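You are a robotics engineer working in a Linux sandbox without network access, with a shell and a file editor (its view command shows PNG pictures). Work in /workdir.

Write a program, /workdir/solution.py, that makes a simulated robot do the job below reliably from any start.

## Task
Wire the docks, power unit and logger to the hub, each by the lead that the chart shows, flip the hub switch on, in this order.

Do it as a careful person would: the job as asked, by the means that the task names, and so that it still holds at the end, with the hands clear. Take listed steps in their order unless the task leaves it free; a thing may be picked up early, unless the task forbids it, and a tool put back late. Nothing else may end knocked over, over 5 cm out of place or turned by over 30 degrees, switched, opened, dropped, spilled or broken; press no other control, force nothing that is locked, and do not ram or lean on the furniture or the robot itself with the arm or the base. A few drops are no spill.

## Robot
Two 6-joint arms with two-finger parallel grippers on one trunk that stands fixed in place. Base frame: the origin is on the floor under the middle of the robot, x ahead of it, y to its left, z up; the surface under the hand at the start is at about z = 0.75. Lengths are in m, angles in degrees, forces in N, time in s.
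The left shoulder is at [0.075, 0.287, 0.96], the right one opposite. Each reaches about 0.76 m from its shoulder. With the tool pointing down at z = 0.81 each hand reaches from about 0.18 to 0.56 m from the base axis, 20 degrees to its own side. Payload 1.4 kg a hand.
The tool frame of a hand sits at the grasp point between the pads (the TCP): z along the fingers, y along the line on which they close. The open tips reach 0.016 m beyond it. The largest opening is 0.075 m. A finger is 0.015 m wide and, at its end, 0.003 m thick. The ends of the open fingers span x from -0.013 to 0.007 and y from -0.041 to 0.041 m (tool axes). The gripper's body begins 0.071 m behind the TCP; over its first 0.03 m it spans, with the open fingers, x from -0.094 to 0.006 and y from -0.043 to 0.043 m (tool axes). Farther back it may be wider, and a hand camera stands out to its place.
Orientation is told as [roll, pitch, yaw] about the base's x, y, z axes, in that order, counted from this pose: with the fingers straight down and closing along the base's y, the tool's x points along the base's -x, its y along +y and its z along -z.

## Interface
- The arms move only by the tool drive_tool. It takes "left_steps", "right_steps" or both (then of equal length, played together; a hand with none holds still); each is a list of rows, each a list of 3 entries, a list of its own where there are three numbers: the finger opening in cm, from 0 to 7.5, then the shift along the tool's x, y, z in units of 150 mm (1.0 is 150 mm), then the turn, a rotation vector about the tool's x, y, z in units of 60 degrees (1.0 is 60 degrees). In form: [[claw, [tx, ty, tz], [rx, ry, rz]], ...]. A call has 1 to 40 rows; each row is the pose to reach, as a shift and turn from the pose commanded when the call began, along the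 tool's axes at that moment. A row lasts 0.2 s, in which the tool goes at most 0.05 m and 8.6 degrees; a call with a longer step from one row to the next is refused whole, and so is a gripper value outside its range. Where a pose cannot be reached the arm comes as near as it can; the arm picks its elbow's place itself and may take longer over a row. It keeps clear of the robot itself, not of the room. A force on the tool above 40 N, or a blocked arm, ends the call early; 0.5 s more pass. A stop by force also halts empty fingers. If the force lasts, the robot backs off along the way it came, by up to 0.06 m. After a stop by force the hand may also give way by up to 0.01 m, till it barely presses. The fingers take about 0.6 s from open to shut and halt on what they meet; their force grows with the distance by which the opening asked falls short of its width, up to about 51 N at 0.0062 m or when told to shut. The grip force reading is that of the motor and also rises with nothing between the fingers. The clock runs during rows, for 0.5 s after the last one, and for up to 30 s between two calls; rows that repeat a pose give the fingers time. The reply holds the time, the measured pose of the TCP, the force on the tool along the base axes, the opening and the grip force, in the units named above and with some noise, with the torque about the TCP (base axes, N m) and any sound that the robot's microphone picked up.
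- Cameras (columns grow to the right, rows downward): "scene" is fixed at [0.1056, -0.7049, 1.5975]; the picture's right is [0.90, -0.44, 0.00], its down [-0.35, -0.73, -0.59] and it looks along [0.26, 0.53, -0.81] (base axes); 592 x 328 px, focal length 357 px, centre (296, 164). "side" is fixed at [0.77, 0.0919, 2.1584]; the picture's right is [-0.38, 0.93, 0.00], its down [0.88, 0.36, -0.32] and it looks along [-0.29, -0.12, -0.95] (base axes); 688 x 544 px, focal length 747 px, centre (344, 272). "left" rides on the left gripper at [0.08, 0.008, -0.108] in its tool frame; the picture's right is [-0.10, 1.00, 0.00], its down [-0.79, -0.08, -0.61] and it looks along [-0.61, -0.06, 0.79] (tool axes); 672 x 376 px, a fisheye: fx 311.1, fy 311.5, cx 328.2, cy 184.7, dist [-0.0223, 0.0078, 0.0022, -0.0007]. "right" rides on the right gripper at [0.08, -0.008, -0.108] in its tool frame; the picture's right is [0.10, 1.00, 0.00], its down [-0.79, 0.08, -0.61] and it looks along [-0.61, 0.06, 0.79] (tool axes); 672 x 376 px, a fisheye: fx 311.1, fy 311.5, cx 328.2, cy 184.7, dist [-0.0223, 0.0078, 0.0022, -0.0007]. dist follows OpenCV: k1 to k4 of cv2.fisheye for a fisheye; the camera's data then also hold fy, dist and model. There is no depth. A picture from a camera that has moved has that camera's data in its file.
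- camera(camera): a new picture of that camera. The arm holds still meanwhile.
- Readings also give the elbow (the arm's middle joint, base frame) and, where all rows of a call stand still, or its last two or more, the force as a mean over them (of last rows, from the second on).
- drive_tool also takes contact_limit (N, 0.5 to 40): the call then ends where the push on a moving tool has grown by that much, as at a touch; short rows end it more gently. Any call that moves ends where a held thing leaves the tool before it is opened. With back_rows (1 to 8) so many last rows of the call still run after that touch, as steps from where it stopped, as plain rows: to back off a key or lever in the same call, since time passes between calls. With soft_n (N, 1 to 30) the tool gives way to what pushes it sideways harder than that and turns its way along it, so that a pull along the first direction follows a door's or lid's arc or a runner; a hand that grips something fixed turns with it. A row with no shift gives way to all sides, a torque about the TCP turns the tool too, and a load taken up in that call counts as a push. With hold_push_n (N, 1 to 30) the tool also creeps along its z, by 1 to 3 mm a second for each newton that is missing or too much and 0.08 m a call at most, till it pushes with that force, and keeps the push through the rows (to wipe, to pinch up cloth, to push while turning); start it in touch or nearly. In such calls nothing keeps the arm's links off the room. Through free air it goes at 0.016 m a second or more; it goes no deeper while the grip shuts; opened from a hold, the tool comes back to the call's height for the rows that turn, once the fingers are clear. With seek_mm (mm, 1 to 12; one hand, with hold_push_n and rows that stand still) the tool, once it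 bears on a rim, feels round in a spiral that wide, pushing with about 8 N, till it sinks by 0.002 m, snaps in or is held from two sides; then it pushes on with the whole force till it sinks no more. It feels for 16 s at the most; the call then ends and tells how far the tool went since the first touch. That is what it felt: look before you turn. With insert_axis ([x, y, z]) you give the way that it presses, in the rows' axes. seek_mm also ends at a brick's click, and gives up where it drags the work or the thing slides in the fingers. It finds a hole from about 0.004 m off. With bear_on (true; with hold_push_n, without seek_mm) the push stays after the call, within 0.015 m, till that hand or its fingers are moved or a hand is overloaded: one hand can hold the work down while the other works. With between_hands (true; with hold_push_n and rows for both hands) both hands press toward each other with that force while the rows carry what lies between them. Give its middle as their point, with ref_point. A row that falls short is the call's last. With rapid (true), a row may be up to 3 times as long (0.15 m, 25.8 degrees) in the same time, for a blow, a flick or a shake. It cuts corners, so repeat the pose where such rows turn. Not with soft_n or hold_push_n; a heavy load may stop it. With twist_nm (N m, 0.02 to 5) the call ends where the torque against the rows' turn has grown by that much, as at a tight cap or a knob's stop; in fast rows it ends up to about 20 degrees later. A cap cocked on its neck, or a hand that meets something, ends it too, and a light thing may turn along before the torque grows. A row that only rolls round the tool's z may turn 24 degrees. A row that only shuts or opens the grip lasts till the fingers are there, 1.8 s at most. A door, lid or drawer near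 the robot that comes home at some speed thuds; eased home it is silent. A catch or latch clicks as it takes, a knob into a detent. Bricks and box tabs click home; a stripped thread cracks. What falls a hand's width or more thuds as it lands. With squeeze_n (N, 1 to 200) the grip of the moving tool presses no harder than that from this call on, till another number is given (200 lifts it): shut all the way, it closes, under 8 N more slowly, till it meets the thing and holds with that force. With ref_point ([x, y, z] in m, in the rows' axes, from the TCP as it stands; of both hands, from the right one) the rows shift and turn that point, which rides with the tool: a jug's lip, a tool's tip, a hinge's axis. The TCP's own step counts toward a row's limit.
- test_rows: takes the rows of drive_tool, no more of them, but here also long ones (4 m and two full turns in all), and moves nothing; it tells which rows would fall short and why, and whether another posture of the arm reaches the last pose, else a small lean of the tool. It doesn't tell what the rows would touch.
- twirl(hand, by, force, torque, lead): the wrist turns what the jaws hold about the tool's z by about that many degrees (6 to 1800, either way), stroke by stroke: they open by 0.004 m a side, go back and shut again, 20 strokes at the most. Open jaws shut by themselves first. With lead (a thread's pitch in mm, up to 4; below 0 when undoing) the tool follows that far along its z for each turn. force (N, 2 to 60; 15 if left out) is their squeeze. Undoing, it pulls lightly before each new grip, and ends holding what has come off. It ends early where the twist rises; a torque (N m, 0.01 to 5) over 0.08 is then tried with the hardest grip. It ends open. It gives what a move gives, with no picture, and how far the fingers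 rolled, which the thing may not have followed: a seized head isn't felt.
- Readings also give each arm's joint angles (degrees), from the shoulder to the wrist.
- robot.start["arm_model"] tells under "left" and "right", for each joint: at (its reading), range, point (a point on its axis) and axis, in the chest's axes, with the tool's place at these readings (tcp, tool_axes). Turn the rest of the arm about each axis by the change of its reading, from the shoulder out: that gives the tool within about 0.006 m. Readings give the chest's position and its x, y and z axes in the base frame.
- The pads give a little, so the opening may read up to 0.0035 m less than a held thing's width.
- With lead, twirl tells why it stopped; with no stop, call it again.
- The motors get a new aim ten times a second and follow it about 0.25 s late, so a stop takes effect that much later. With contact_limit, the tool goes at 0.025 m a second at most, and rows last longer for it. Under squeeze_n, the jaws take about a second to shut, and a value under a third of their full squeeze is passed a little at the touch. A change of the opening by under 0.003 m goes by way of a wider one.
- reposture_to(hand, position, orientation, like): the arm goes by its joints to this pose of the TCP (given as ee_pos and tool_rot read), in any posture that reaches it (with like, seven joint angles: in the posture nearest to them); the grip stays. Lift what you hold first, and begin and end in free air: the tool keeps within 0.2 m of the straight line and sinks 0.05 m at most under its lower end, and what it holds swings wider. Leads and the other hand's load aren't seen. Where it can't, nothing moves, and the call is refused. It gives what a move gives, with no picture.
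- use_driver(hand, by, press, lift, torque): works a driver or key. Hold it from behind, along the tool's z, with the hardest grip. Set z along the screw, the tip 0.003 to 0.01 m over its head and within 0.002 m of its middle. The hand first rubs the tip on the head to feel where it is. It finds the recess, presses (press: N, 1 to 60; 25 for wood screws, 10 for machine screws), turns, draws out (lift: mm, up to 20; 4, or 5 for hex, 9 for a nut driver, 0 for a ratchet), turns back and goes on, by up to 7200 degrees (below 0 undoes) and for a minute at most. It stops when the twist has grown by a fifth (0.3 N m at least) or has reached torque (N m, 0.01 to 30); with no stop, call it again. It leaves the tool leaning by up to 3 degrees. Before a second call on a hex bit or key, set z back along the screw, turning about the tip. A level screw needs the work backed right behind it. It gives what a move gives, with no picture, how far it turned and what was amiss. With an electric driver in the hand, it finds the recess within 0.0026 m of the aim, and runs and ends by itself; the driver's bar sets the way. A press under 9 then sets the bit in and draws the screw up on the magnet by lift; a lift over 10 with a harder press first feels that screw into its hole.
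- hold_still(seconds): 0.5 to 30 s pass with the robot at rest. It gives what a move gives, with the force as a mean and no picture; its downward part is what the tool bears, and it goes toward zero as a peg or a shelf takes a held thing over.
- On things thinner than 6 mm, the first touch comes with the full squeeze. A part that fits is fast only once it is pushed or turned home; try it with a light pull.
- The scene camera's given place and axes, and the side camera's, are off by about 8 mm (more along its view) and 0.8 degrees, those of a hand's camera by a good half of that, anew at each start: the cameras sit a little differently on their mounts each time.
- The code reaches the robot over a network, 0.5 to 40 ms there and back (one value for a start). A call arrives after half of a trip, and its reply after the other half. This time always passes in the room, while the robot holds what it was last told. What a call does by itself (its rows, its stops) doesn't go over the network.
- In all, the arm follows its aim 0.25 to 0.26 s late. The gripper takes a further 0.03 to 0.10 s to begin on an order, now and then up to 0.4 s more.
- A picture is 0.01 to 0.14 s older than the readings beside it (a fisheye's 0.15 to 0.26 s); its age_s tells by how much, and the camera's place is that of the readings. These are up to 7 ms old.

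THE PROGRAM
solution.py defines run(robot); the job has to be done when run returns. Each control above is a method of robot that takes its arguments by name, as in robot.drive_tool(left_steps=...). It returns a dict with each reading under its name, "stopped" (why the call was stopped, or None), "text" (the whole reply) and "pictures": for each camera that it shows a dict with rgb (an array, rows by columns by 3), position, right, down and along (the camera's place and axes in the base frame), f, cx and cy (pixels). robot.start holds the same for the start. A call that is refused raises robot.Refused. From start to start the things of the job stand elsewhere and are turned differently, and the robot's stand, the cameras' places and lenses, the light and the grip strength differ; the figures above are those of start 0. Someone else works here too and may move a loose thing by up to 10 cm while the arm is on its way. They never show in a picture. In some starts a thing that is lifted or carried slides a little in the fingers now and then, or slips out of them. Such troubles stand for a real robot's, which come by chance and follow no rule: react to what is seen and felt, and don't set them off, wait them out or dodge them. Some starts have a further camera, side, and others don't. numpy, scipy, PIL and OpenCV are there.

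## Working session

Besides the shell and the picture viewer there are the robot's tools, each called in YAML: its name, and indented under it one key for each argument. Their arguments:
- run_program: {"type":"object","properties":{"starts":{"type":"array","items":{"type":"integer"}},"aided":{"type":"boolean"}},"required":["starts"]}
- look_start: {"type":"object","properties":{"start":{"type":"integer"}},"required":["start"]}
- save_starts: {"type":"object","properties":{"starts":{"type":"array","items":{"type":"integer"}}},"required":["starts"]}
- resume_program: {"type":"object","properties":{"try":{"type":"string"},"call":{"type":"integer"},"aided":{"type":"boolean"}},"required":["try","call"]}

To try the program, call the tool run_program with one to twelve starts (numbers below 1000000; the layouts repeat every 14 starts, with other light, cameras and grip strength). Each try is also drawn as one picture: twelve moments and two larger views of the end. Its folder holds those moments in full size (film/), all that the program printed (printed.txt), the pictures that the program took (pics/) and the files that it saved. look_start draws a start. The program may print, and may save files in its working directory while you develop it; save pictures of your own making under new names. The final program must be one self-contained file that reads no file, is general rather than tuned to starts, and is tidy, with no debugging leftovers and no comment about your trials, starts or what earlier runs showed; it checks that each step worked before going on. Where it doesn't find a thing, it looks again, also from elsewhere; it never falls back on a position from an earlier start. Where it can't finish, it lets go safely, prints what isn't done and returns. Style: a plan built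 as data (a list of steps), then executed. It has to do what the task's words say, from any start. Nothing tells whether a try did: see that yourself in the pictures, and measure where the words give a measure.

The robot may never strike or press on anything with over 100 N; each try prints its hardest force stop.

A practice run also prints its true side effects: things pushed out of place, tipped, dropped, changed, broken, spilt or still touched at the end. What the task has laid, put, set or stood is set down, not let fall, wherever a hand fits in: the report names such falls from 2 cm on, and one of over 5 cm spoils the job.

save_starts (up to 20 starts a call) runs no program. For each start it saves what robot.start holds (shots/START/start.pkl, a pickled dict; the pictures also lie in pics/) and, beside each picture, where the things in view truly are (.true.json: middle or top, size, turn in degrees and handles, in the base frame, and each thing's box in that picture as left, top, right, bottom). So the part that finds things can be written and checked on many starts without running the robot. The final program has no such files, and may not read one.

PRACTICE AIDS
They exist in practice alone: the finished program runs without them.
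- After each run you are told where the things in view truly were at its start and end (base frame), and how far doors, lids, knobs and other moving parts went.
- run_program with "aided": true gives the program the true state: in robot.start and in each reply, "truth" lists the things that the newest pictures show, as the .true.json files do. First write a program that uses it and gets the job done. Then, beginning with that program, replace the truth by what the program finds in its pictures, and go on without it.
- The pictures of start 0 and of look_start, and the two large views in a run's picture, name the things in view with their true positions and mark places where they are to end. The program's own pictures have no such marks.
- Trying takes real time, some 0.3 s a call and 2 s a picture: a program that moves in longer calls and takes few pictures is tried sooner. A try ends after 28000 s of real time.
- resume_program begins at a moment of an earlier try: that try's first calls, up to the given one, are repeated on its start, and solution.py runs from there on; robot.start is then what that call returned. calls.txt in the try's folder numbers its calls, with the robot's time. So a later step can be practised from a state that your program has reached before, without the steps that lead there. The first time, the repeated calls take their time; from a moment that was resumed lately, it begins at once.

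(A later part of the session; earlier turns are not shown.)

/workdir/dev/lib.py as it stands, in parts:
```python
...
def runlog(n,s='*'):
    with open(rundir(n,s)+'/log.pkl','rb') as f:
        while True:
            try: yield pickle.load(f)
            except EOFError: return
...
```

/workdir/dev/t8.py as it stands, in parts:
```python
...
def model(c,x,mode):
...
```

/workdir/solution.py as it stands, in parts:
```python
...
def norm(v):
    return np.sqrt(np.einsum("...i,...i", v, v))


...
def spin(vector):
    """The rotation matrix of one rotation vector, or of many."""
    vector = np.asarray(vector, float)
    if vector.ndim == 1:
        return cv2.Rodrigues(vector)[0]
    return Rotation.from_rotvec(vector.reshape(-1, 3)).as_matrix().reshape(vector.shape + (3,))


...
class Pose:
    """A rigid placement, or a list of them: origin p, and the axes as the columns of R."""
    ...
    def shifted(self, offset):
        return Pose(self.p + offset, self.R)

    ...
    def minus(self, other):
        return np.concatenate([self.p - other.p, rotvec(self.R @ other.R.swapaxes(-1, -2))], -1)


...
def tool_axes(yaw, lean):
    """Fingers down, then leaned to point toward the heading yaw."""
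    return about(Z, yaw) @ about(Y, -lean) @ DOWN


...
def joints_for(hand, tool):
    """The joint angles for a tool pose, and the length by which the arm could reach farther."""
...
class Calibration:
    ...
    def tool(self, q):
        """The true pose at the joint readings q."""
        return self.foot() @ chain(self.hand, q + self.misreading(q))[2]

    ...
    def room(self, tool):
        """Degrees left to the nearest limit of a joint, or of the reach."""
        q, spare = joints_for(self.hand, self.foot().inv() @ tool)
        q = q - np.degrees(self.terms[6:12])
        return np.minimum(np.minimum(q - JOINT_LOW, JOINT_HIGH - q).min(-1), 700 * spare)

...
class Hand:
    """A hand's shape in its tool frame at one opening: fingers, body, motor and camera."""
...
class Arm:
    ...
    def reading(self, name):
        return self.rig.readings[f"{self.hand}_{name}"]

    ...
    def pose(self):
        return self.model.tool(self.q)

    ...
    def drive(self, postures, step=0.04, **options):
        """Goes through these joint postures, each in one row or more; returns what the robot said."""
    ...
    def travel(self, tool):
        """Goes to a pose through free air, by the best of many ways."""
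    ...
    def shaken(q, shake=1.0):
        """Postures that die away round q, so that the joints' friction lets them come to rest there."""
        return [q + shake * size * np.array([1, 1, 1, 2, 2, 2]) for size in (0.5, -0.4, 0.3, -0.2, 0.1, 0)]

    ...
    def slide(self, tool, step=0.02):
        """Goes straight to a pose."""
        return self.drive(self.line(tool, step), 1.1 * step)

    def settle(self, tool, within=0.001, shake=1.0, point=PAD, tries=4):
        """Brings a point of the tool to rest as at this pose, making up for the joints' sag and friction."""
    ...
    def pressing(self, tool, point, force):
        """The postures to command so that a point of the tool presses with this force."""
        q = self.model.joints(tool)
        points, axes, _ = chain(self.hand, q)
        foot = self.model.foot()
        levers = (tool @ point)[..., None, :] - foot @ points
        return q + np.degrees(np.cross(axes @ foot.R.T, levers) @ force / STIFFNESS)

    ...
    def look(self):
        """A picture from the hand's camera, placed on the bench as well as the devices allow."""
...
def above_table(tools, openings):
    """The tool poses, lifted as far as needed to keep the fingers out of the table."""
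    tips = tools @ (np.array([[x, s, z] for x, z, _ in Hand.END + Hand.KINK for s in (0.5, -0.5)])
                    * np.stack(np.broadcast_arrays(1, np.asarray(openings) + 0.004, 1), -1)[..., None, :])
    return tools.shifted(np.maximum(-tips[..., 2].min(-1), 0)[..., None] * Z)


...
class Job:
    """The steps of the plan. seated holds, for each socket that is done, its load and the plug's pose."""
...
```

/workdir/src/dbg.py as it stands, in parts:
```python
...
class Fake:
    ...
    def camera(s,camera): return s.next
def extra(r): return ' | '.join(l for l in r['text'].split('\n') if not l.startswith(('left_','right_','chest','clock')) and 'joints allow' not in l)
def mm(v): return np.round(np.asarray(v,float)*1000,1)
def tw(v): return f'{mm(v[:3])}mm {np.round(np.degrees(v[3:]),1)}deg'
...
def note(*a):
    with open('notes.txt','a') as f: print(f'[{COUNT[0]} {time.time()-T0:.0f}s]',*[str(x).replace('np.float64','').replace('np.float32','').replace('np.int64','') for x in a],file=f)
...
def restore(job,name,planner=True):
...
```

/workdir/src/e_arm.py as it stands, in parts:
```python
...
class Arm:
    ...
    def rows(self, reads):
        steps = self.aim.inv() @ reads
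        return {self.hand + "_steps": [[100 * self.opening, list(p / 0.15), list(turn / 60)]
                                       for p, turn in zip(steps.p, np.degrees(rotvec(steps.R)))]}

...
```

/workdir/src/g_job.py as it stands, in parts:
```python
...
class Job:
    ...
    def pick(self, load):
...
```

View /workdir/view/a.png

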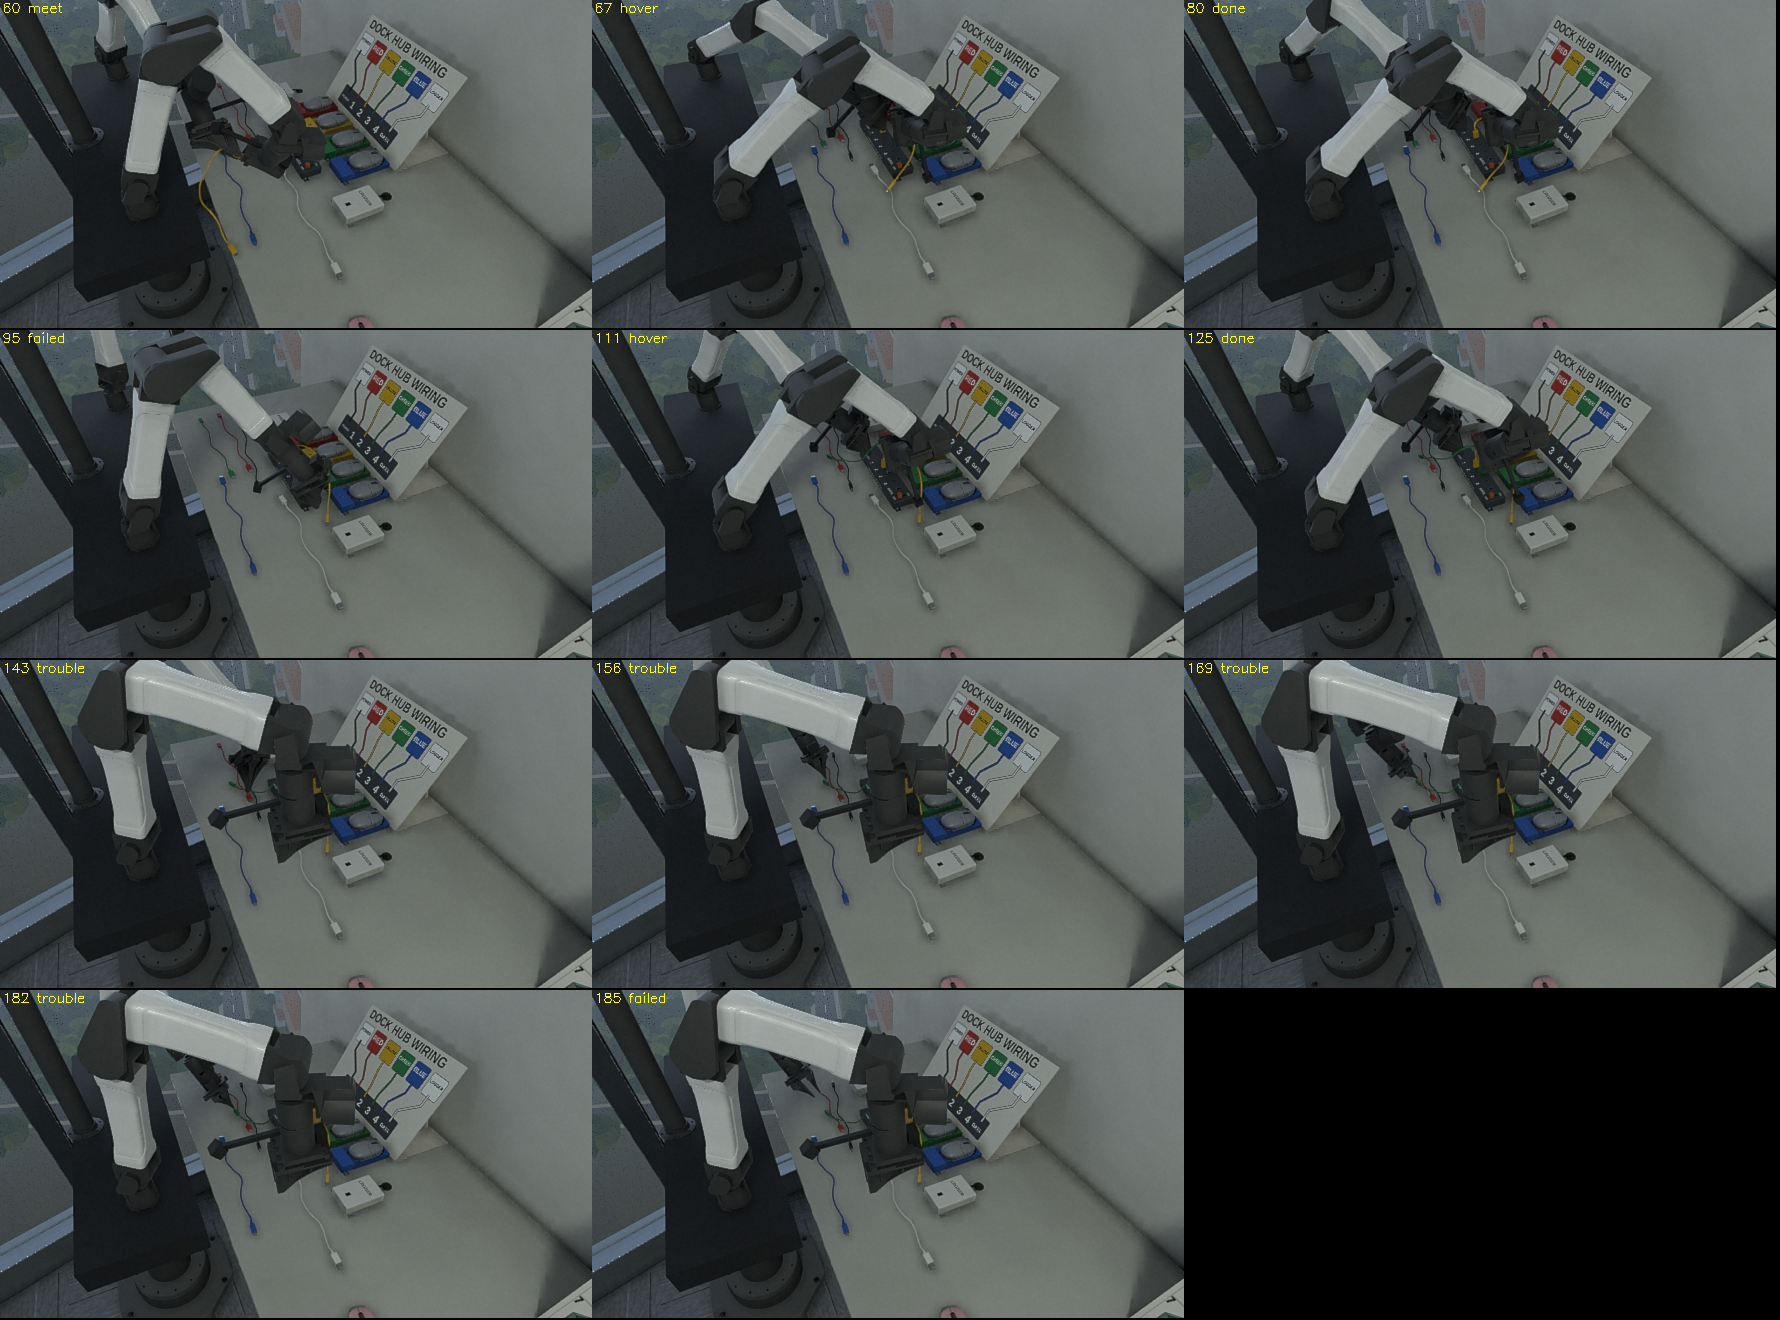

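```bash
cd /workdir; cat > dev/pick.py <<'E'
import sys,glob,cv2,numpy as np
# pick.py run n n n ... : show images by call number
ims=[cv2.imread(f) for n in sys.argv[2:] for f in sorted(glob.glob(f'/workdir/runs/{sys.argv[1]}/show/{int(n):04d}_*.png'))]
W=1320; rows=[[]]
for im in ims:
    if sum(i.shape[1] for i in rows[-1])+im.shape[1]>W: rows.append([])
    rows[-1].append(im)
cv2.imwrite('/workdir/view/a.png',np.vstack([cv2.copyMakeBorder(np.hstack(r),0,2,0,W-sum(i.shape[1] for i in r),0) for r in rows]))
E
python3 dev/pick.py 024_start3 47 64 78 81 84 127 163 178 187 190 203 209 271 283 292; grep -v -e travel -e settle runs/024_start0/notes.txt | tail -n +20 | cut -c1-170 | grep -v -e 'at grasp' -e watch -e ' plan ' -e handover -e search | head -90
```

```text
[41 84s] ===== 1 plug_in yellow USB-A 2
[45 93s] inspect USB-A [-182.8  -95.4    5.3] yaw 2.0 dip -1.3 roll -2.5 [242, 242, 164, 216, 217, 163] [[0.74, 0.57], [0.9, 0.61]] (78, 0.89)
[47 100s] pregrasp [-182.2  -94.7    5. ] yaw 1.6 dip -1.8 roll 0.4 [0.97 0.64] grip slant 90.0 [-0.1  2.7 -0.9] 31.0
[51 105s] gap 15.0
[56 123s] measure right 14.7 [-0.3  0.3 -1.1] [-1.8  1.9 -0. ] slant 88.0 [381, 379, 380] [[0.97, 0.64], [1.03, 0.59]] [(84, 0.91), (0, 0.0)] [-0.2  0.2  0.2] [0. 0. 0.]
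[61 135s] taken 8.3 [ 0.5 -0.1  0.1]mm [-0.   0.2  0.1]deg
[69 166s] measure left 8.0 [-2.   0.4 -0.5] [ 1.9 -0.4 -0.1] slant 45.0 [111, 111, 112] [[0.25, 0.51], [0.52, 0.77]] [(78, 0.61), (48, 0.75)] [ 0.2 -0.7 -0.7] [0.4 0.5 0.
[72 179s] press [-1.2 -1.1 -4.8] False [0.8, -0.7, 4.7]
[73 181s] home 10 [-2.4 -2.  -8.6] False [-0.4, -0.6, 9.5]
[74 182s]    robot: heard: snap
[74 182s] home 14 [ -4.3  -2.2 -14.8] True [-1.2, -0.4, 13.7]
[80 190s] ===== 2 plug_in yellow USB-C yellow dock
[86 206s] inspect USB-C [-113.3 -147.4   12.1] yaw 93.8 dip 13.9 roll -75.5 [111, 140, 90, 143, 164, 100] [[0.84, 0.62], [0.69, 0.6]] (35, 0.71)
[89 213s] pregrasp [-113.2 -148.2   11.2] yaw 93.9 dip 14.4 roll -75.0 [0.87 0.61] grip slant 58.0 [  0.   0. -23.] 24.3
[93 223s] gap 6.9
[100 251s] measure right 6.9 [-0.1 -0.1  1.6] [-0.2  5.9  1.7] slant 64.0 [90, 91, 90] [[-0.34, 0.68], [0.65, 0.63]] [(38, 0.58), (42, 0.7)] [ 1.3 -0.7  0.7] [-0.   0.5 -
[103 264s] measure right 6.9 [ 1.8 -0.1  1. ] [-0.1  2.4 -0.2] slant 66.0 [77, 79, 79] [[-0.76, 0.67], [0.58, 0.64]] [(29, 0.58), (43, 0.7)] [ 1.3 -0.   0.5] [-0.2  0.  -
[108 285s] press [-0.6  1.1 -3.6] False [-0.8, 0.4, 6.9]
[109 288s]    robot: stops so far: 1 | stopped in row 2 (right hand): the arm was blocked; the commanded pose is now the measured one
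[109 288s] SHORT stops so far: 1 | stopped in row 2 (right hand): the arm was blocked; the commanded pose is now the measured one
[109 288s] TROUBLE the right arm did not get there: stopped in row 2 (right hand): the arm was blocked; the commanded pose is now the measured one
[111 290s]    robot: stops so far: 1
[112 292s]    robot: stops so far: 1
[113 294s]    robot: stops so far: 1
[114 304s]    robot: stops so far: 1
[115 310s]    robot: stops so far: 1
[117 316s] measure right 6.9 [-2.2  0.  -2.9] [ -0.1 -10.6   0.8] slant 56.0 [90, 94, 94] [[0.06, 0.66], [0.74, 0.53]] [(75, 0.74), (75, 0.61)] [0.4 0.2 0.6] [ 0.2 -0.1  
[118 324s]    robot: stops so far: 1
[119 328s]    robot: stops so far: 1
[120 333s]    robot: stops so far: 1
[121 336s]    robot: stops so far: 1
[123 340s]    robot: stops so far: 1
[123 340s] taken 12.4 [-0.6 -0.  -0.4]mm [-0.   0.4  0.3]deg
[124 342s]    robot: stops so far: 1
[125 345s]    robot: stops so far: 1
[126 350s]    robot: stops so far: 1
[127 354s]    robot: stops so far: 1
[128 361s]    robot: stops so far: 1
[130 367s] measure left 12.2 [-0.8 -0.1  0.1] [-0.9  0.1  1.8] slant 123.0 [113, 113, 113] [[0.1, 0.63], [0.92, 0.55]] [(36, 0.62), (99, 0.84)] [0.1 0.2 0.1] [0.5 0.2 0.9
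[131 376s]    robot: stops so far: 1
[132 380s]    robot: stops so far: 1
[133 384s]    robot: stops so far: 1
[134 389s]    robot: stops so far: 1
[135 394s]    robot: stops so far: 1
[137 398s]    robot: stops so far: 1
[137 398s] taken 7.1 [-4.6 -0.  -1.4]mm [-0.2  1.1  0.3]deg
[138 400s]    robot: stops so far: 1
[139 403s]    robot: stops so far: 1
[140 416s]    robot: stops so far: 1
[141 423s]    robot: stops so far: 1
[142 428s]    robot: stops so far: 1
[143 437s]    robot: stops so far: 1
[146 445s] measure right 6.9 [-1.4  0.3  2.7] [ 1.2  3.2 -1.4] slant 48.0 [88, 70, 75] [[0.11, 0.51], [1.52, 0.62]] [(52, 0.62), (43, 0.69)] [-0.3  0.  -0.6] [0.1 0.  0.1
[147 452s]    robot: stops so far: 1
[148 456s]    robot: stops so far: 1
[149 460s]    robot: stops so far: 1
[150 464s]    robot: stops so far: 1
[151 468s]    robot: stops so far: 1
[151 468s] press [-1.4 -2.4 -4.1] False [1.1, 0.6, 6.9]
[152 471s]    robot: stops so far: 1
[152 471s] home 10 [-2.4 -2.4 -5.8] False [-0.9, -0.8, 11.0]
[153 473s]    robot: stops so far: 2 | stopped in row 2 (right hand): the arm was blocked; the commanded pose is now the measured one
[153 473s] SHORT stops so far: 2 | stopped in row 2 (right hand): the arm was blocked; the commanded pose is now the measured one
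[153 473s] TROUBLE the right arm did not get there: stopped in row 2 (right hand): the arm was blocked; the commanded pose is now the measured one
[155 476s]    robot: stops so far: 2
[156 486s]    robot: stops so far: 2
[157 496s]    robot: stops so far: 2
[158 499s]    robot: stops so far: 2
[159 501s]    robot: stops so far: 2
[160 503s]    robot: stops so far: 2
[161 506s]    robot: stops so far: 2
[163 510s]    robot: stops so far: 2
[164 513s] inspect USB-C [-177.8   68.8   11.6] yaw 158.1 dip 1.4 roll -43.3 [171, 179, 155, 186, 193, 162] [[0.81, 0.65], [0.9, 0.71]] (53, 0.87)
[165 519s]    robot: stops so far: 2
[166 520s] pregrasp [-176.8   67.3    7.9] yaw 157.2 dip -1.3 roll -43.4 [0.68 0.56] grip slant 123.0 [-3.6  3.8 -1.1] 20.6
[167 522s]    robot: stops so far: 2
[168 524s]    robot: stops so far: 2
[169 525s]    robot: stops so far: 2
[170 528s]    robot: stops so far: 2
[171 531s]    robot: stops so far: 2
[172 533s]    robot: stops so far: 2
[172 533s] gap 0.0
[172 533s] TROUBLE the fingers are 0.0 mm apart, which is no side of the plug
[174 534s]    robot: stops so far: 2
[175 535s]    robot: stops so far: 2
[176 538s]    robot: stops so far: 2
[178 544s]    robot: stops so far: 2
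[179 546s] inspect USB-C [-177.2   81.3   10.8] yaw 148.5 dip -7.8 roll 47.3 [135, 133, 87, 164, 178, 109] [[0.85, 0.64], [0.46, 0.67]] (47, 0.85)
[180 552s]    robot: stops so far: 2
[181 553s] pregrasp [-176.6   80.1    9.4] yaw 150.1 dip -5.9 roll 42.1 [0.62 0.46] grip slant 123.0 [1.6 1.4 1.3] 16.4
```

View /workdir/view/a.png

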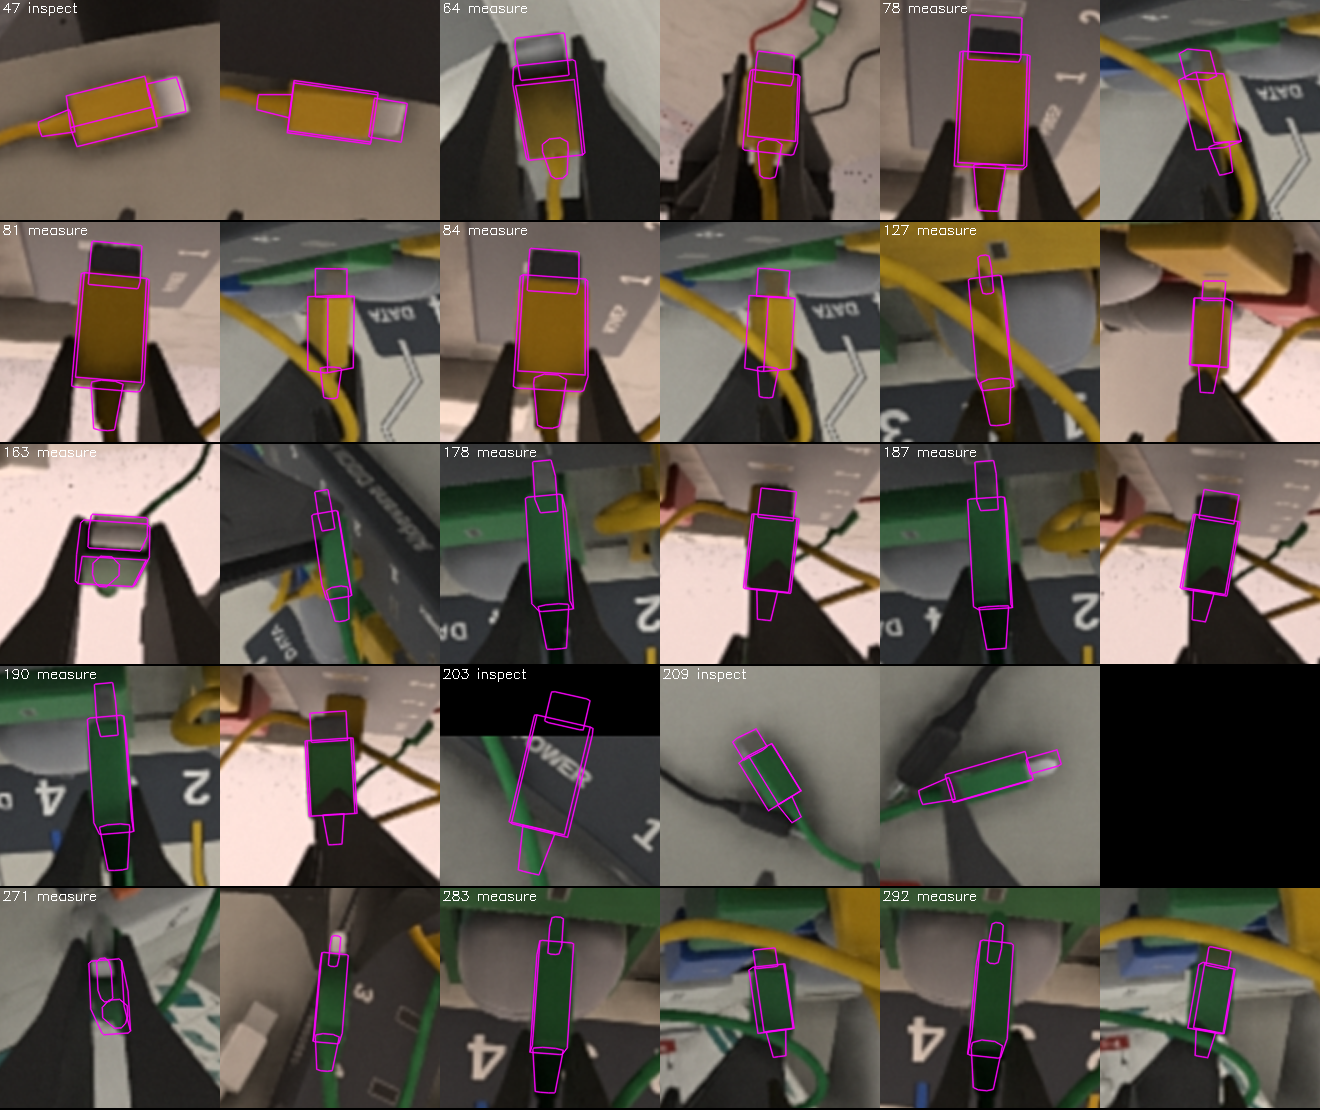

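```bash
cd /workdir; cat > dev/w1.py <<'E'
from lib import *
import re
for s in (0,3,5):
    job=Job(Fake(s)); rig=job.rig; aim={h:a.read for h,a in rig.arms.items()}
    for n,name,a,r in runlog(24,s):
        if name=='test_rows': continue
        rig.readings.update(r)
        if name!='drive_tool': continue
        h='left' if 'left_steps' in a else 'right'; row=a[h+'_steps'][-1]; arm=rig.arms[h]
        tgt=aim[h]@Pose(np.array(row[1])*.15,spin(np.radians(np.array(row[2])*60)))
        d=tgt.minus(arm.read)
        if r['stopped']:
            first=aim[h]@Pose(np.array(a[h+'_steps'][0][1])*.15,spin(np.radians(np.array(a[h+'_steps'][0][2])*60)))
            print(s,n,'STOP',len(a[h+'_steps']),r['stopped'][:40],tw(d),round(norm(d[:3])*1000),(joints_for(h,tgt)[0]-arm.q).round(1),arm.reading('force'))
        elif norm(d[:3])>0.028: print(s,n,'ok',len(a[h+'_steps']),tw(d),round(norm(d[:3])*1000),(joints_for(h,tgt)[0]-arm.q).round(1),'snap' in r['text'])
        aim[h]=arm.read if r['stopped'] or 'out of reach' in r['text'] else tgt
E
cd dev; python3 w1.py | head -40; cd ..; sed -i "s/if not l.startswith(('left_','right_','chest','clock'))/if not l.startswith(('left_','right_','chest','clock','stops so far'))/" src/dbg.py
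cat > dev/x3.py <<'E'
def run(robot):
    job=Job(robot); restore(job,'/workdir/runs/024_start0/state_1_41.pkl',False); a=job.arms['left']
    a.opening=0.012
    shapes={'END':np.array([[x,0,z] for x,z,_ in Hand.END+Hand.KINK]),'SEEN':np.array([[x,0,z] for x,z,_ in Hand.SEEN_END+Hand.KINK])}
    for lean in (0,15,30,42,-15,-30):
        T=above_table(Pose([-0.11,0.185,0],tool_axes(0,lean)),0.012)
        if a.model.room(T)<3: note('skip',lean); continue
        a.travel(T.shifted(0.04*Z)); a.settle(T.shifted(0.004*Z),tries=1)
        pt=shapes['SEEN'][(T@shapes['SEEN'])[:,2].argmin()]
        for d,f in ((0.002,0),(0.005,0),(0.005,1.5),(0.005,3)):
            a.drive(a.shaken(a.pressing(T.shifted(-d*Z),pt,-f*Z)+a.sag,0.5))
            note(lean,d,f,{k:mm((a.pose@v)[:,2].min()) for k,v in shapes.items()},mm((a.pose@pt-T@pt)))
        p=a.look(); note('pic',lean,p.quality,{k:mm((p.tool@v)[:,2].min()) for k,v in shapes.items()})
        a.slide(T.shifted(0.04*Z))
E
cd src; cat [a-z]_*.py dbg.py ../dev/x3.py > ../solution.py
```

```text
0 72 ok 6 [-17.8  14.4 -35.9]mm [ 4.2  5.3 -0.7]deg 43 [ 0.   2.7  0.8  3.3 -1.6  0.1] False
0 73 ok 2 [-31.3  26.4 -58. ]mm [ 6.6  8.7 -1.2]deg 71 [-0.1  4.   2.3  4.5 -2.7  0.2] False
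0 74 ok 2 [-44.9  38.3 -72.8]mm [ 9.2 12.1 -1.6]deg 94 [-0.1  5.   2.9  7.  -3.8  0.1] True
0 108 ok 6 [-28.5 -17.3 -50.9]mm [-5.2  8.6  0.8]deg 61 [-0.1  2.9  1.4  5.8 -1.1  0.2] False
0 109 STOP 2 stopped in row 2 (right hand): the arm w [-53.9 -31.2 -86.8]mm [-9.3 16.1  2.1]deg 107 [-0.2  4.6  2.4 11.5 -2.9  0.1] [0.1, -0.5, 0.2]
0 151 ok 6 [-21.5 -10.6 -32.9]mm [-2.3  5.1  0.1]deg 41 [ 0.   1.9  1.9  1.9 -0.6  0.4] False
0 152 ok 2 [-41.6 -20.9 -56.8]mm [-4.7 10.3  0.6]deg 73 [-0.1  3.6  2.5  5.2 -1.6  0.4] False
0 153 STOP 2 stopped in row 2 (right hand): the arm w [-70.2 -33.9 -84.8]mm [-7.4 17.6  1.5]deg 115 [-0.2  5.3  3.5 10.2 -3.4  0.4] [0.8, 0.8, -0.3]
0 253 ok 6 [-18.8  15.2 -43.6]mm [ 4.7  5.6 -1.1]deg 50 [ 0.1  3.   1.2  3.  -1.9  0.1] False
0 254 ok 2 [-31.9  28.1 -67.4]mm [ 7.8  9.4 -1.6]deg 80 [-0.   4.7  1.9  5.3 -3.2  0.1] False
0 255 ok 2 [-46.5  40.6 -84.8]mm [10.5 12.7 -2. ]deg 105 [ 0.1  5.8  2.9  7.5 -4.2  0.3] True
3 89 ok 6 [-12.2 -11.2 -24.5]mm [-3.2  3.1 -0.3]deg 30 [ 0.   2.1  1.2  1.   1.4 -0.1] False
3 90 ok 2 [-20.9 -18.7 -39.7]mm [-5.2  5.3 -0.5]deg 49 [-0.1  3.6  1.7  1.8  2.1 -0.1] False
3 91 ok 2 [-30.8 -26.3 -49.7]mm [-7.1  7.4 -0.7]deg 64 [-0.1  4.5  2.4  2.9  2.8  0.1] True
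3 132 ok 6 [-23.2  11.3 -38.4]mm [ 2.9  6.3 -0.8]deg 46 [ 0.   2.6  1.7  2.5 -1.5 -0.1] False
3 133 ok 2 [-41.8  20.7 -59.8]mm [ 5.  10.9 -1. ]deg 76 [ 0.   4.1  2.3  5.4 -2.4  0.2] False
3 134 ok 2 [-59.3  31.3 -76.6]mm [ 6.7 15.3 -1.2]deg 102 [-0.2  5.4  3.2  7.9 -3.7  0.3] True
3 183 ok 6 [-18.3  12.8 -35. ]mm [ 3.5  6.  -0.6]deg 42 [-0.1  3.1 -0.1  3.8 -2.1  0.3] False
3 192 ok 6 [-18.2  11.7 -33. ]mm [ 3.2  6.1 -0.7]deg 39 [-0.1  3.1 -0.3  3.9 -2.3  0.2] False
3 204 ok 6 [ 12.7 -10.1  23.6]mm [-3.6 -5.6  0.6]deg 29 [ 0.  -2.5 -1.  -2.   2.3  1.4] False
3 206 ok 6 [ 16.1 -12.9  21.8]mm [-3.6 -5.6  0.4]deg 30 [-0.1 -2.2 -1.1 -2.4  2.2  0.8] False
3 214 ok 7 [ 18.1 -16.6  14.7]mm [-3.8 -5.4  0.7]deg 29 [-0.6 -0.5 -2.8 -1.7  3.4  0.9] False
3 288 ok 6 [-27.5 -11.  -41.6]mm [-2.9  7.5  0.6]deg 51 [-0.   2.7  1.5  3.8 -1.1  0.2] False
3 300 ok 6 [-23.8 -10.5 -37.3]mm [-2.4  6.5 -0. ]deg 46 [-0.1  2.8  1.3  2.9 -0.6  0.3] False
3 307 ok 6 [-26.4  -9.5 -39.1]mm [-2.8  6.9  0.5]deg 48 [ 0.2  2.8  1.4  3.2 -0.7  0.2] False
3 316 ok 6 [-28.2  -9.9 -40.2]mm [-2.8  7.3  0.6]deg 50 [ 0.1  2.7  1.5  3.6 -0.9  0.1] False
3 323 ok 6 [-26.3 -11.7 -40.6]mm [-2.9  7.4  0.4]deg 50 [-0.1  2.7  1.2  4.1 -1.   0.3] False
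3 332 ok 6 [-26.3 -12.  -39.8]mm [-2.9  7.6  0.3]deg 49 [-0.2  2.6  1.   4.5 -0.9  0.3] False
3 341 ok 6 [-23.5  -9.3 -36.5]mm [-2.3  6.2  0.1]deg 44 [ 0.   2.8  1.4  2.5 -0.5  0.3] False
3 355 ok 6 [-26.8 -11.  -41.9]mm [-2.6  7.1  0.2]deg 51 [-0.1  3.1  1.6  3.  -0.8  0.3] False
3 364 ok 6 [-27.5 -11.3 -42.8]mm [-2.8  7.5  0.4]deg 52 [-0.1  3.1  1.4  3.4 -1.   0.1] False
3 372 ok 6 [-27.5 -10.  -42.7]mm [-2.9  7.6  0.6]deg 52 [ 0.1  3.   1.1  4.  -1.1  0.3] False
3 381 ok 6 [-27.  -10.  -41.8]mm [-2.8  7.5  0.7]deg 51 [ 0.   2.8  1.2  4.  -1.2  0.2] False
3 390 ok 6 [-27.4 -12.  -45.1]mm [-3.1  7.9  0.8]deg 54 [-0.2  2.9  1.4  4.2 -1.4  0.2] False
3 396 ok 6 [-27.4 -11.4 -46.1]mm [-3.8  8.2  0.8]deg 55 [ 0.1  2.8  1.1  5.2 -1.1  0.2] False
3 403 ok 6 [-27.8 -13.7 -47.6]mm [-3.9  8.8  0.8]deg 57 [-0.3  2.8  1.1  5.7 -1.3  0. ] False
3 410 ok 6 [-27.  -11.1 -41.5]mm [-3.   7.5  0.2]deg 51 [ 0.   3.   1.1  4.1 -0.6  0.4] False
3 488 ok 6 [-26.1 -10.1 -36.6]mm [-2.7  6.9  0.6]deg 46 [ 0.   2.4  1.2  3.8 -1.   0.1] False
3 489 ok 2 [-45.7 -18.7 -57.3]mm [-4.5 11.6  0.9]deg 76 [-0.   3.7  2.2  6.5 -1.6  0.1] False
3 490 ok 2 [-65.9 -25.8 -71.7]mm [-6.2 16.2  1.3]deg 101 [ 0.1  4.7  2.7  9.9 -2.3  0.2] True
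```

resume_program:
  try: "runs/024_start0"
  call: 41

```text
start 0: the program crashed; ended at 77 s after 0 calls; force stops 0; side effects: none; picture: runs/025_start0/film.png
truly, at the start (base frame, m): red lead middle [0.281, 0.067, 0.752]; red plug middle [0.269, -0.095, 0.754], turned 171.0 degrees; red plug middle [0.273, 0.229, 0.754], turned 2.0 degrees; yellow lead middle [0.307, -0.35, 0.752]; yellow plug middle [0.306, -0.185, 0.754], turned 1.0 degrees; yellow plug middle [0.31, -0.514, 0.754], turned -179.0 degrees; green lead middle [0.294, 0.172, 0.754]; green plug middle [0.256, 0.012, 0.755], turned 166.0 degrees; green plug middle [0.333, 0.331, 0.754], turned -14.0 degrees; blue lead middle [0.386, -0.348, 0.752]; blue plug middle [0.379, -0.184, 0.754], turned 2.0 degrees; blue plug middle [0.391, -0.512, 0.754], turned -178.0 degrees; black lead middle [0.319, 0.084, 0.753]; black plug middle [0.31, -0.081, 0.755], turned 177.0 degrees; black plug middle [0.329, 0.249, 0.755], turned -3.0 degrees; white lead middle [0.43, -0.282, 0.753]
truly, at the end (base frame, m): red lead middle [0.281, 0.067, 0.752]; red plug middle [0.269, -0.095, 0.754], turned 171.0 degrees; red plug middle [0.273, 0.229, 0.754], turned 2.0 degrees; yellow lead middle [0.307, -0.35, 0.752]; yellow plug middle [0.306, -0.185, 0.754], turned 1.0 degrees; yellow plug middle [0.31, -0.514, 0.754], turned -179.0 degrees; green lead middle [0.294, 0.172, 0.754]; green plug middle [0.256, 0.012, 0.755], turned 166.0 degrees; green plug middle [0.333, 0.331, 0.754], turned -14.0 degrees; blue lead middle [0.386, -0.348, 0.752]; blue plug middle [0.379, -0.184, 0.754], turned 2.0 degrees; blue plug middle [0.391, -0.512, 0.754], turned -178.0 degrees; black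 lead middle [0.319, 0.084, 0.753]; black plug middle [0.31, -0.081, 0.755], turned 177.0 degrees; black plug middle [0.329, 0.249, 0.755], turned -3.0 degrees; white lead middle [0.43, -0.282, 0.753]
Traceback (most recent call last):
  File "solution.py", line 1679, in run
    job=Job(robot); restore(job,'/workdir/runs/024_start0/state_1_41.pkl',False); a=job.arms['left']
  File "solution.py", line 1295, in __init__
    self.rig, self.planner = Rig(robot), None
                             ~~~^^^^^^^
  File "solution.py", line 1008, in __init__
    self.arms = {hand: Arm(self, hand) for hand in HANDS}
                       ~~~^^^^^^^^^^^^
  File "solution.py", line 796, in __init__
    self.model = Calibration(hand, self.read.inv() @ Picture(rig.robot.start["pictures"][hand]).given)
                                                             ~~~~~~~~~~~~~~~~~~~~~~~~~~~^^^^^^
KeyError: 'left'
```

```bash
cd /workdir; grep -v -e travel -e settle runs/025_start0/notes.txt; grep -B1 -A1 leant runs/024_start*/notes.txt | cut -c1-200
```

```text
runs/024_start5/notes.txt-[81 207s] left travel [-182.4  604.7  221.9] 33 2.6 [0. 0.] 0.0
runs/024_start5/notes.txt:[82 215s]    robot: the left forearm leant on something, up to 9 N
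runs/024_start5/notes.txt-[82 215s] right travel [-122.2 -204.3  172.6] 8 1.2 [0.1 0. ] 0.1grep: runs/025_start0/notes.txt: No such file or directory
```

```bash
cd /workdir; cat >> src/dbg.py <<'E'
_jinit=Job.__init__
def _ji(self,robot):
    if 'left' not in robot.start.get('pictures',{}): robot.start['pictures']=Fake(0).start['pictures']
    _jinit(self,robot)
Job.__init__=_ji
E
cd src; cat [a-z]_*.py dbg.py ../dev/x3.py > ../solution.py; cd ..; ls shots | head -30 | tr '\n' ' '; ls shots/5/pics; ls runs/024_start5/film; python3 - <<'E'
import cv2,numpy as np,glob
ims=[]
for s in (5,3,1,2,4,6,7,8):
    im=cv2.imread(f'shots/{s}/pics/000_side.png')
    if im is not None: cv2.putText(im,str(s),(5,20),0,0.7,(0,255,255),2); ims.append(cv2.resize(im,(620,490)))
print(len(ims)); cv2.imwrite('view/a.png',np.hstack(ims[:2]))
E
```

```text
0 1 10 11 12 13 2 3 4 5 6 7 8 9 000_left.json
000_left.png
000_left.true.json
000_right.json
000_right.png
000_right.true.json
000_scene.json
000_scene.png
000_scene.true.json
000_side.json
000_side.png
000_side.true.json
00_0s.png
01_30s.png
02_59s.png
03_87s.png
04_114s.png
05_139s.png
06_155s.png
07_196s.png
08_245s.png
09_289s.png
10_337s.png
11_364s.png
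8
```

resume_program:
  try: "runs/024_start0"
  call: 41

```text
start 0: the program ran to its end; ended at 154 s after 48 calls; force stops 0; side effects: none; picture: runs/026_start0/film.png
truly, at the start (base frame, m): red lead middle [0.281, 0.067, 0.752]; red plug middle [0.269, -0.095, 0.754], turned 171.0 degrees; red plug middle [0.273, 0.229, 0.754], turned 2.0 degrees; yellow lead middle [0.307, -0.35, 0.752]; yellow plug middle [0.306, -0.185, 0.754], turned 1.0 degrees; yellow plug middle [0.31, -0.514, 0.754], turned -179.0 degrees; green lead middle [0.294, 0.172, 0.754]; green plug middle [0.256, 0.012, 0.755], turned 166.0 degrees; green plug middle [0.333, 0.331, 0.754], turned -14.0 degrees; blue lead middle [0.386, -0.348, 0.752]; blue plug middle [0.379, -0.184, 0.754], turned 2.0 degrees; blue plug middle [0.391, -0.512, 0.754], turned -178.0 degrees; black lead middle [0.319, 0.084, 0.753]; black plug middle [0.31, -0.081, 0.755], turned 177.0 degrees; black plug middle [0.329, 0.249, 0.755], turned -3.0 degrees; white lead middle [0.43, -0.282, 0.753]
truly, at the end (base frame, m): red lead middle [0.281, 0.067, 0.752]; red plug middle [0.269, -0.095, 0.754], turned 171.0 degrees; red plug middle [0.273, 0.229, 0.754], turned 2.0 degrees; yellow lead middle [0.307, -0.35, 0.752]; yellow plug middle [0.306, -0.185, 0.754], turned 1.0 degrees; yellow plug middle [0.31, -0.514, 0.754], turned -179.0 degrees; green lead middle [0.294, 0.172, 0.754]; green plug middle [0.256, 0.012, 0.755], turned 166.0 degrees; green plug middle [0.333, 0.331, 0.754], turned -14.0 degrees; blue lead middle [0.386, -0.348, 0.752]; blue plug middle [0.379, -0.184, 0.754], turned 2.0 degrees; blue plug middle [0.391, -0.512, 0.754], turned -178.0 degrees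; black lead middle [0.319, 0.084, 0.753]; black plug middle [0.31, -0.081, 0.755], turned 177.0 degrees; black plug middle [0.329, 0.249, 0.755], turned -3.0 degrees; white lead middle [0.43, -0.282, 0.753]
```

```bash
cd /workdir; grep -v -e travel -e settle runs/026_start0/notes.txt
```

```text
[3 5s] 0 0.002 0 {'END': (0.1), 'SEEN': (0.7)} [ 1.8 -0.5  0.2]
[4 6s] 0 0.005 0 {'END': (-1.0), 'SEEN': (-0.5)} [ 1.  -0.1 -1. ]
[5 7s] 0 0.005 1.5 {'END': (-1.1), 'SEEN': (-0.6)} [ 1.1 -0.5 -1.1]
[6 8s] 0 0.005 3 {'END': (-1.5), 'SEEN': (-1.0)} [ 1.3 -0.4 -1.5]
[7 9s] pic 0 (48, 0.75) {'END': (-1.6), 'SEEN': (-1.1)}
[11 13s] 15 0.002 0 {'END': (-0.8), 'SEEN': (1.0)} [ 0.9  0.1 -0.8]
[12 14s] 15 0.005 0 {'END': (-1.5), 'SEEN': (0.3)} [ 1.3 -0.8 -1.5]
[13 15s] 15 0.005 1.5 {'END': (-1.5), 'SEEN': (0.3)} [ 2.7 -2.3 -1.5]
[14 16s] 15 0.005 3 {'END': (-1.7), 'SEEN': (0.1)} [ 2.3 -2.5 -1.7]
[15 17s] pic 15 (61, 0.76) {'END': (-1.3), 'SEEN': (0.6)}
[19 20s] 30 0.002 0 {'END': (-0.7), 'SEEN': (2.2)} [ 0.3 -0.8 -0.7]
[20 21s] 30 0.005 0 {'END': (-1.1), 'SEEN': (1.9)} [ 0.4 -0.7 -1.1]
[21 22s] 30 0.005 1.5 {'END': (-1.0), 'SEEN': (2.0)} [ 0.2 -0.8 -1. ]
[22 23s] 30 0.005 3 {'END': (-1.5), 'SEEN': (1.4)} [-0.2 -0.5 -1.5]
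[23 24s] pic 30 (46, 0.71) {'END': (-1.6), 'SEEN': (1.3)}
[27 28s] 42 0.002 0 {'END': (-0.5), 'SEEN': (3.3)} [ 1.1  0.1 -0.5]
[28 29s] 42 0.005 0 {'END': (-0.7), 'SEEN': (3.0)} [ 2.2 -1.4 -0.7]
[29 30s] 42 0.005 1.5 {'END': (-1.1), 'SEEN': (2.6)} [ 2.4 -0.9 -1.1]
[30 31s] 42 0.005 3 {'END': (-1.6), 'SEEN': (2.1)} [ 2.1 -1.4 -1.6]
[31 32s] pic 42 (16, 0.84) {'END': (-1.8), 'SEEN': (2.0)}
[35 36s] -15 0.002 0 {'END': (-0.1), 'SEEN': (0.6)} [ 0.   0.2 -0.1]
[36 37s] -15 0.005 0 {'END': (-0.3), 'SEEN': (0.5)} [ 0.3 -0.5 -0.3]
[37 38s] -15 0.005 1.5 {'END': (-0.7), 'SEEN': (0.0)} [ 0.7 -0.4 -0.7]
[38 39s] -15 0.005 3 {'END': (-1.1), 'SEEN': (-0.4)} [ 1.  -0.3 -1.1]
[39 40s] pic -15 (29, 0.83) {'END': (-1.2), 'SEEN': (-0.4)}
[43 44s] -30 0.002 0 {'END': (-0.1), 'SEEN': (1.2)} [ 1.5 -1.1 -0.1]
[44 45s] -30 0.005 0 {'END': (-0.4), 'SEEN': (1.0)} [ 1.6 -1.1 -0.4]
[45 46s] -30 0.005 1.5 {'END': (-0.8), 'SEEN': (0.5)} [ 1.7 -0.8 -0.8]
[46 47s] -30 0.005 3 {'END': (-1.2), 'SEEN': (0.1)} [ 1.8 -0.3 -1.2]
[47 48s] pic -30 (17, 0.89) {'END': (-0.7), 'SEEN': (0.6)}
```

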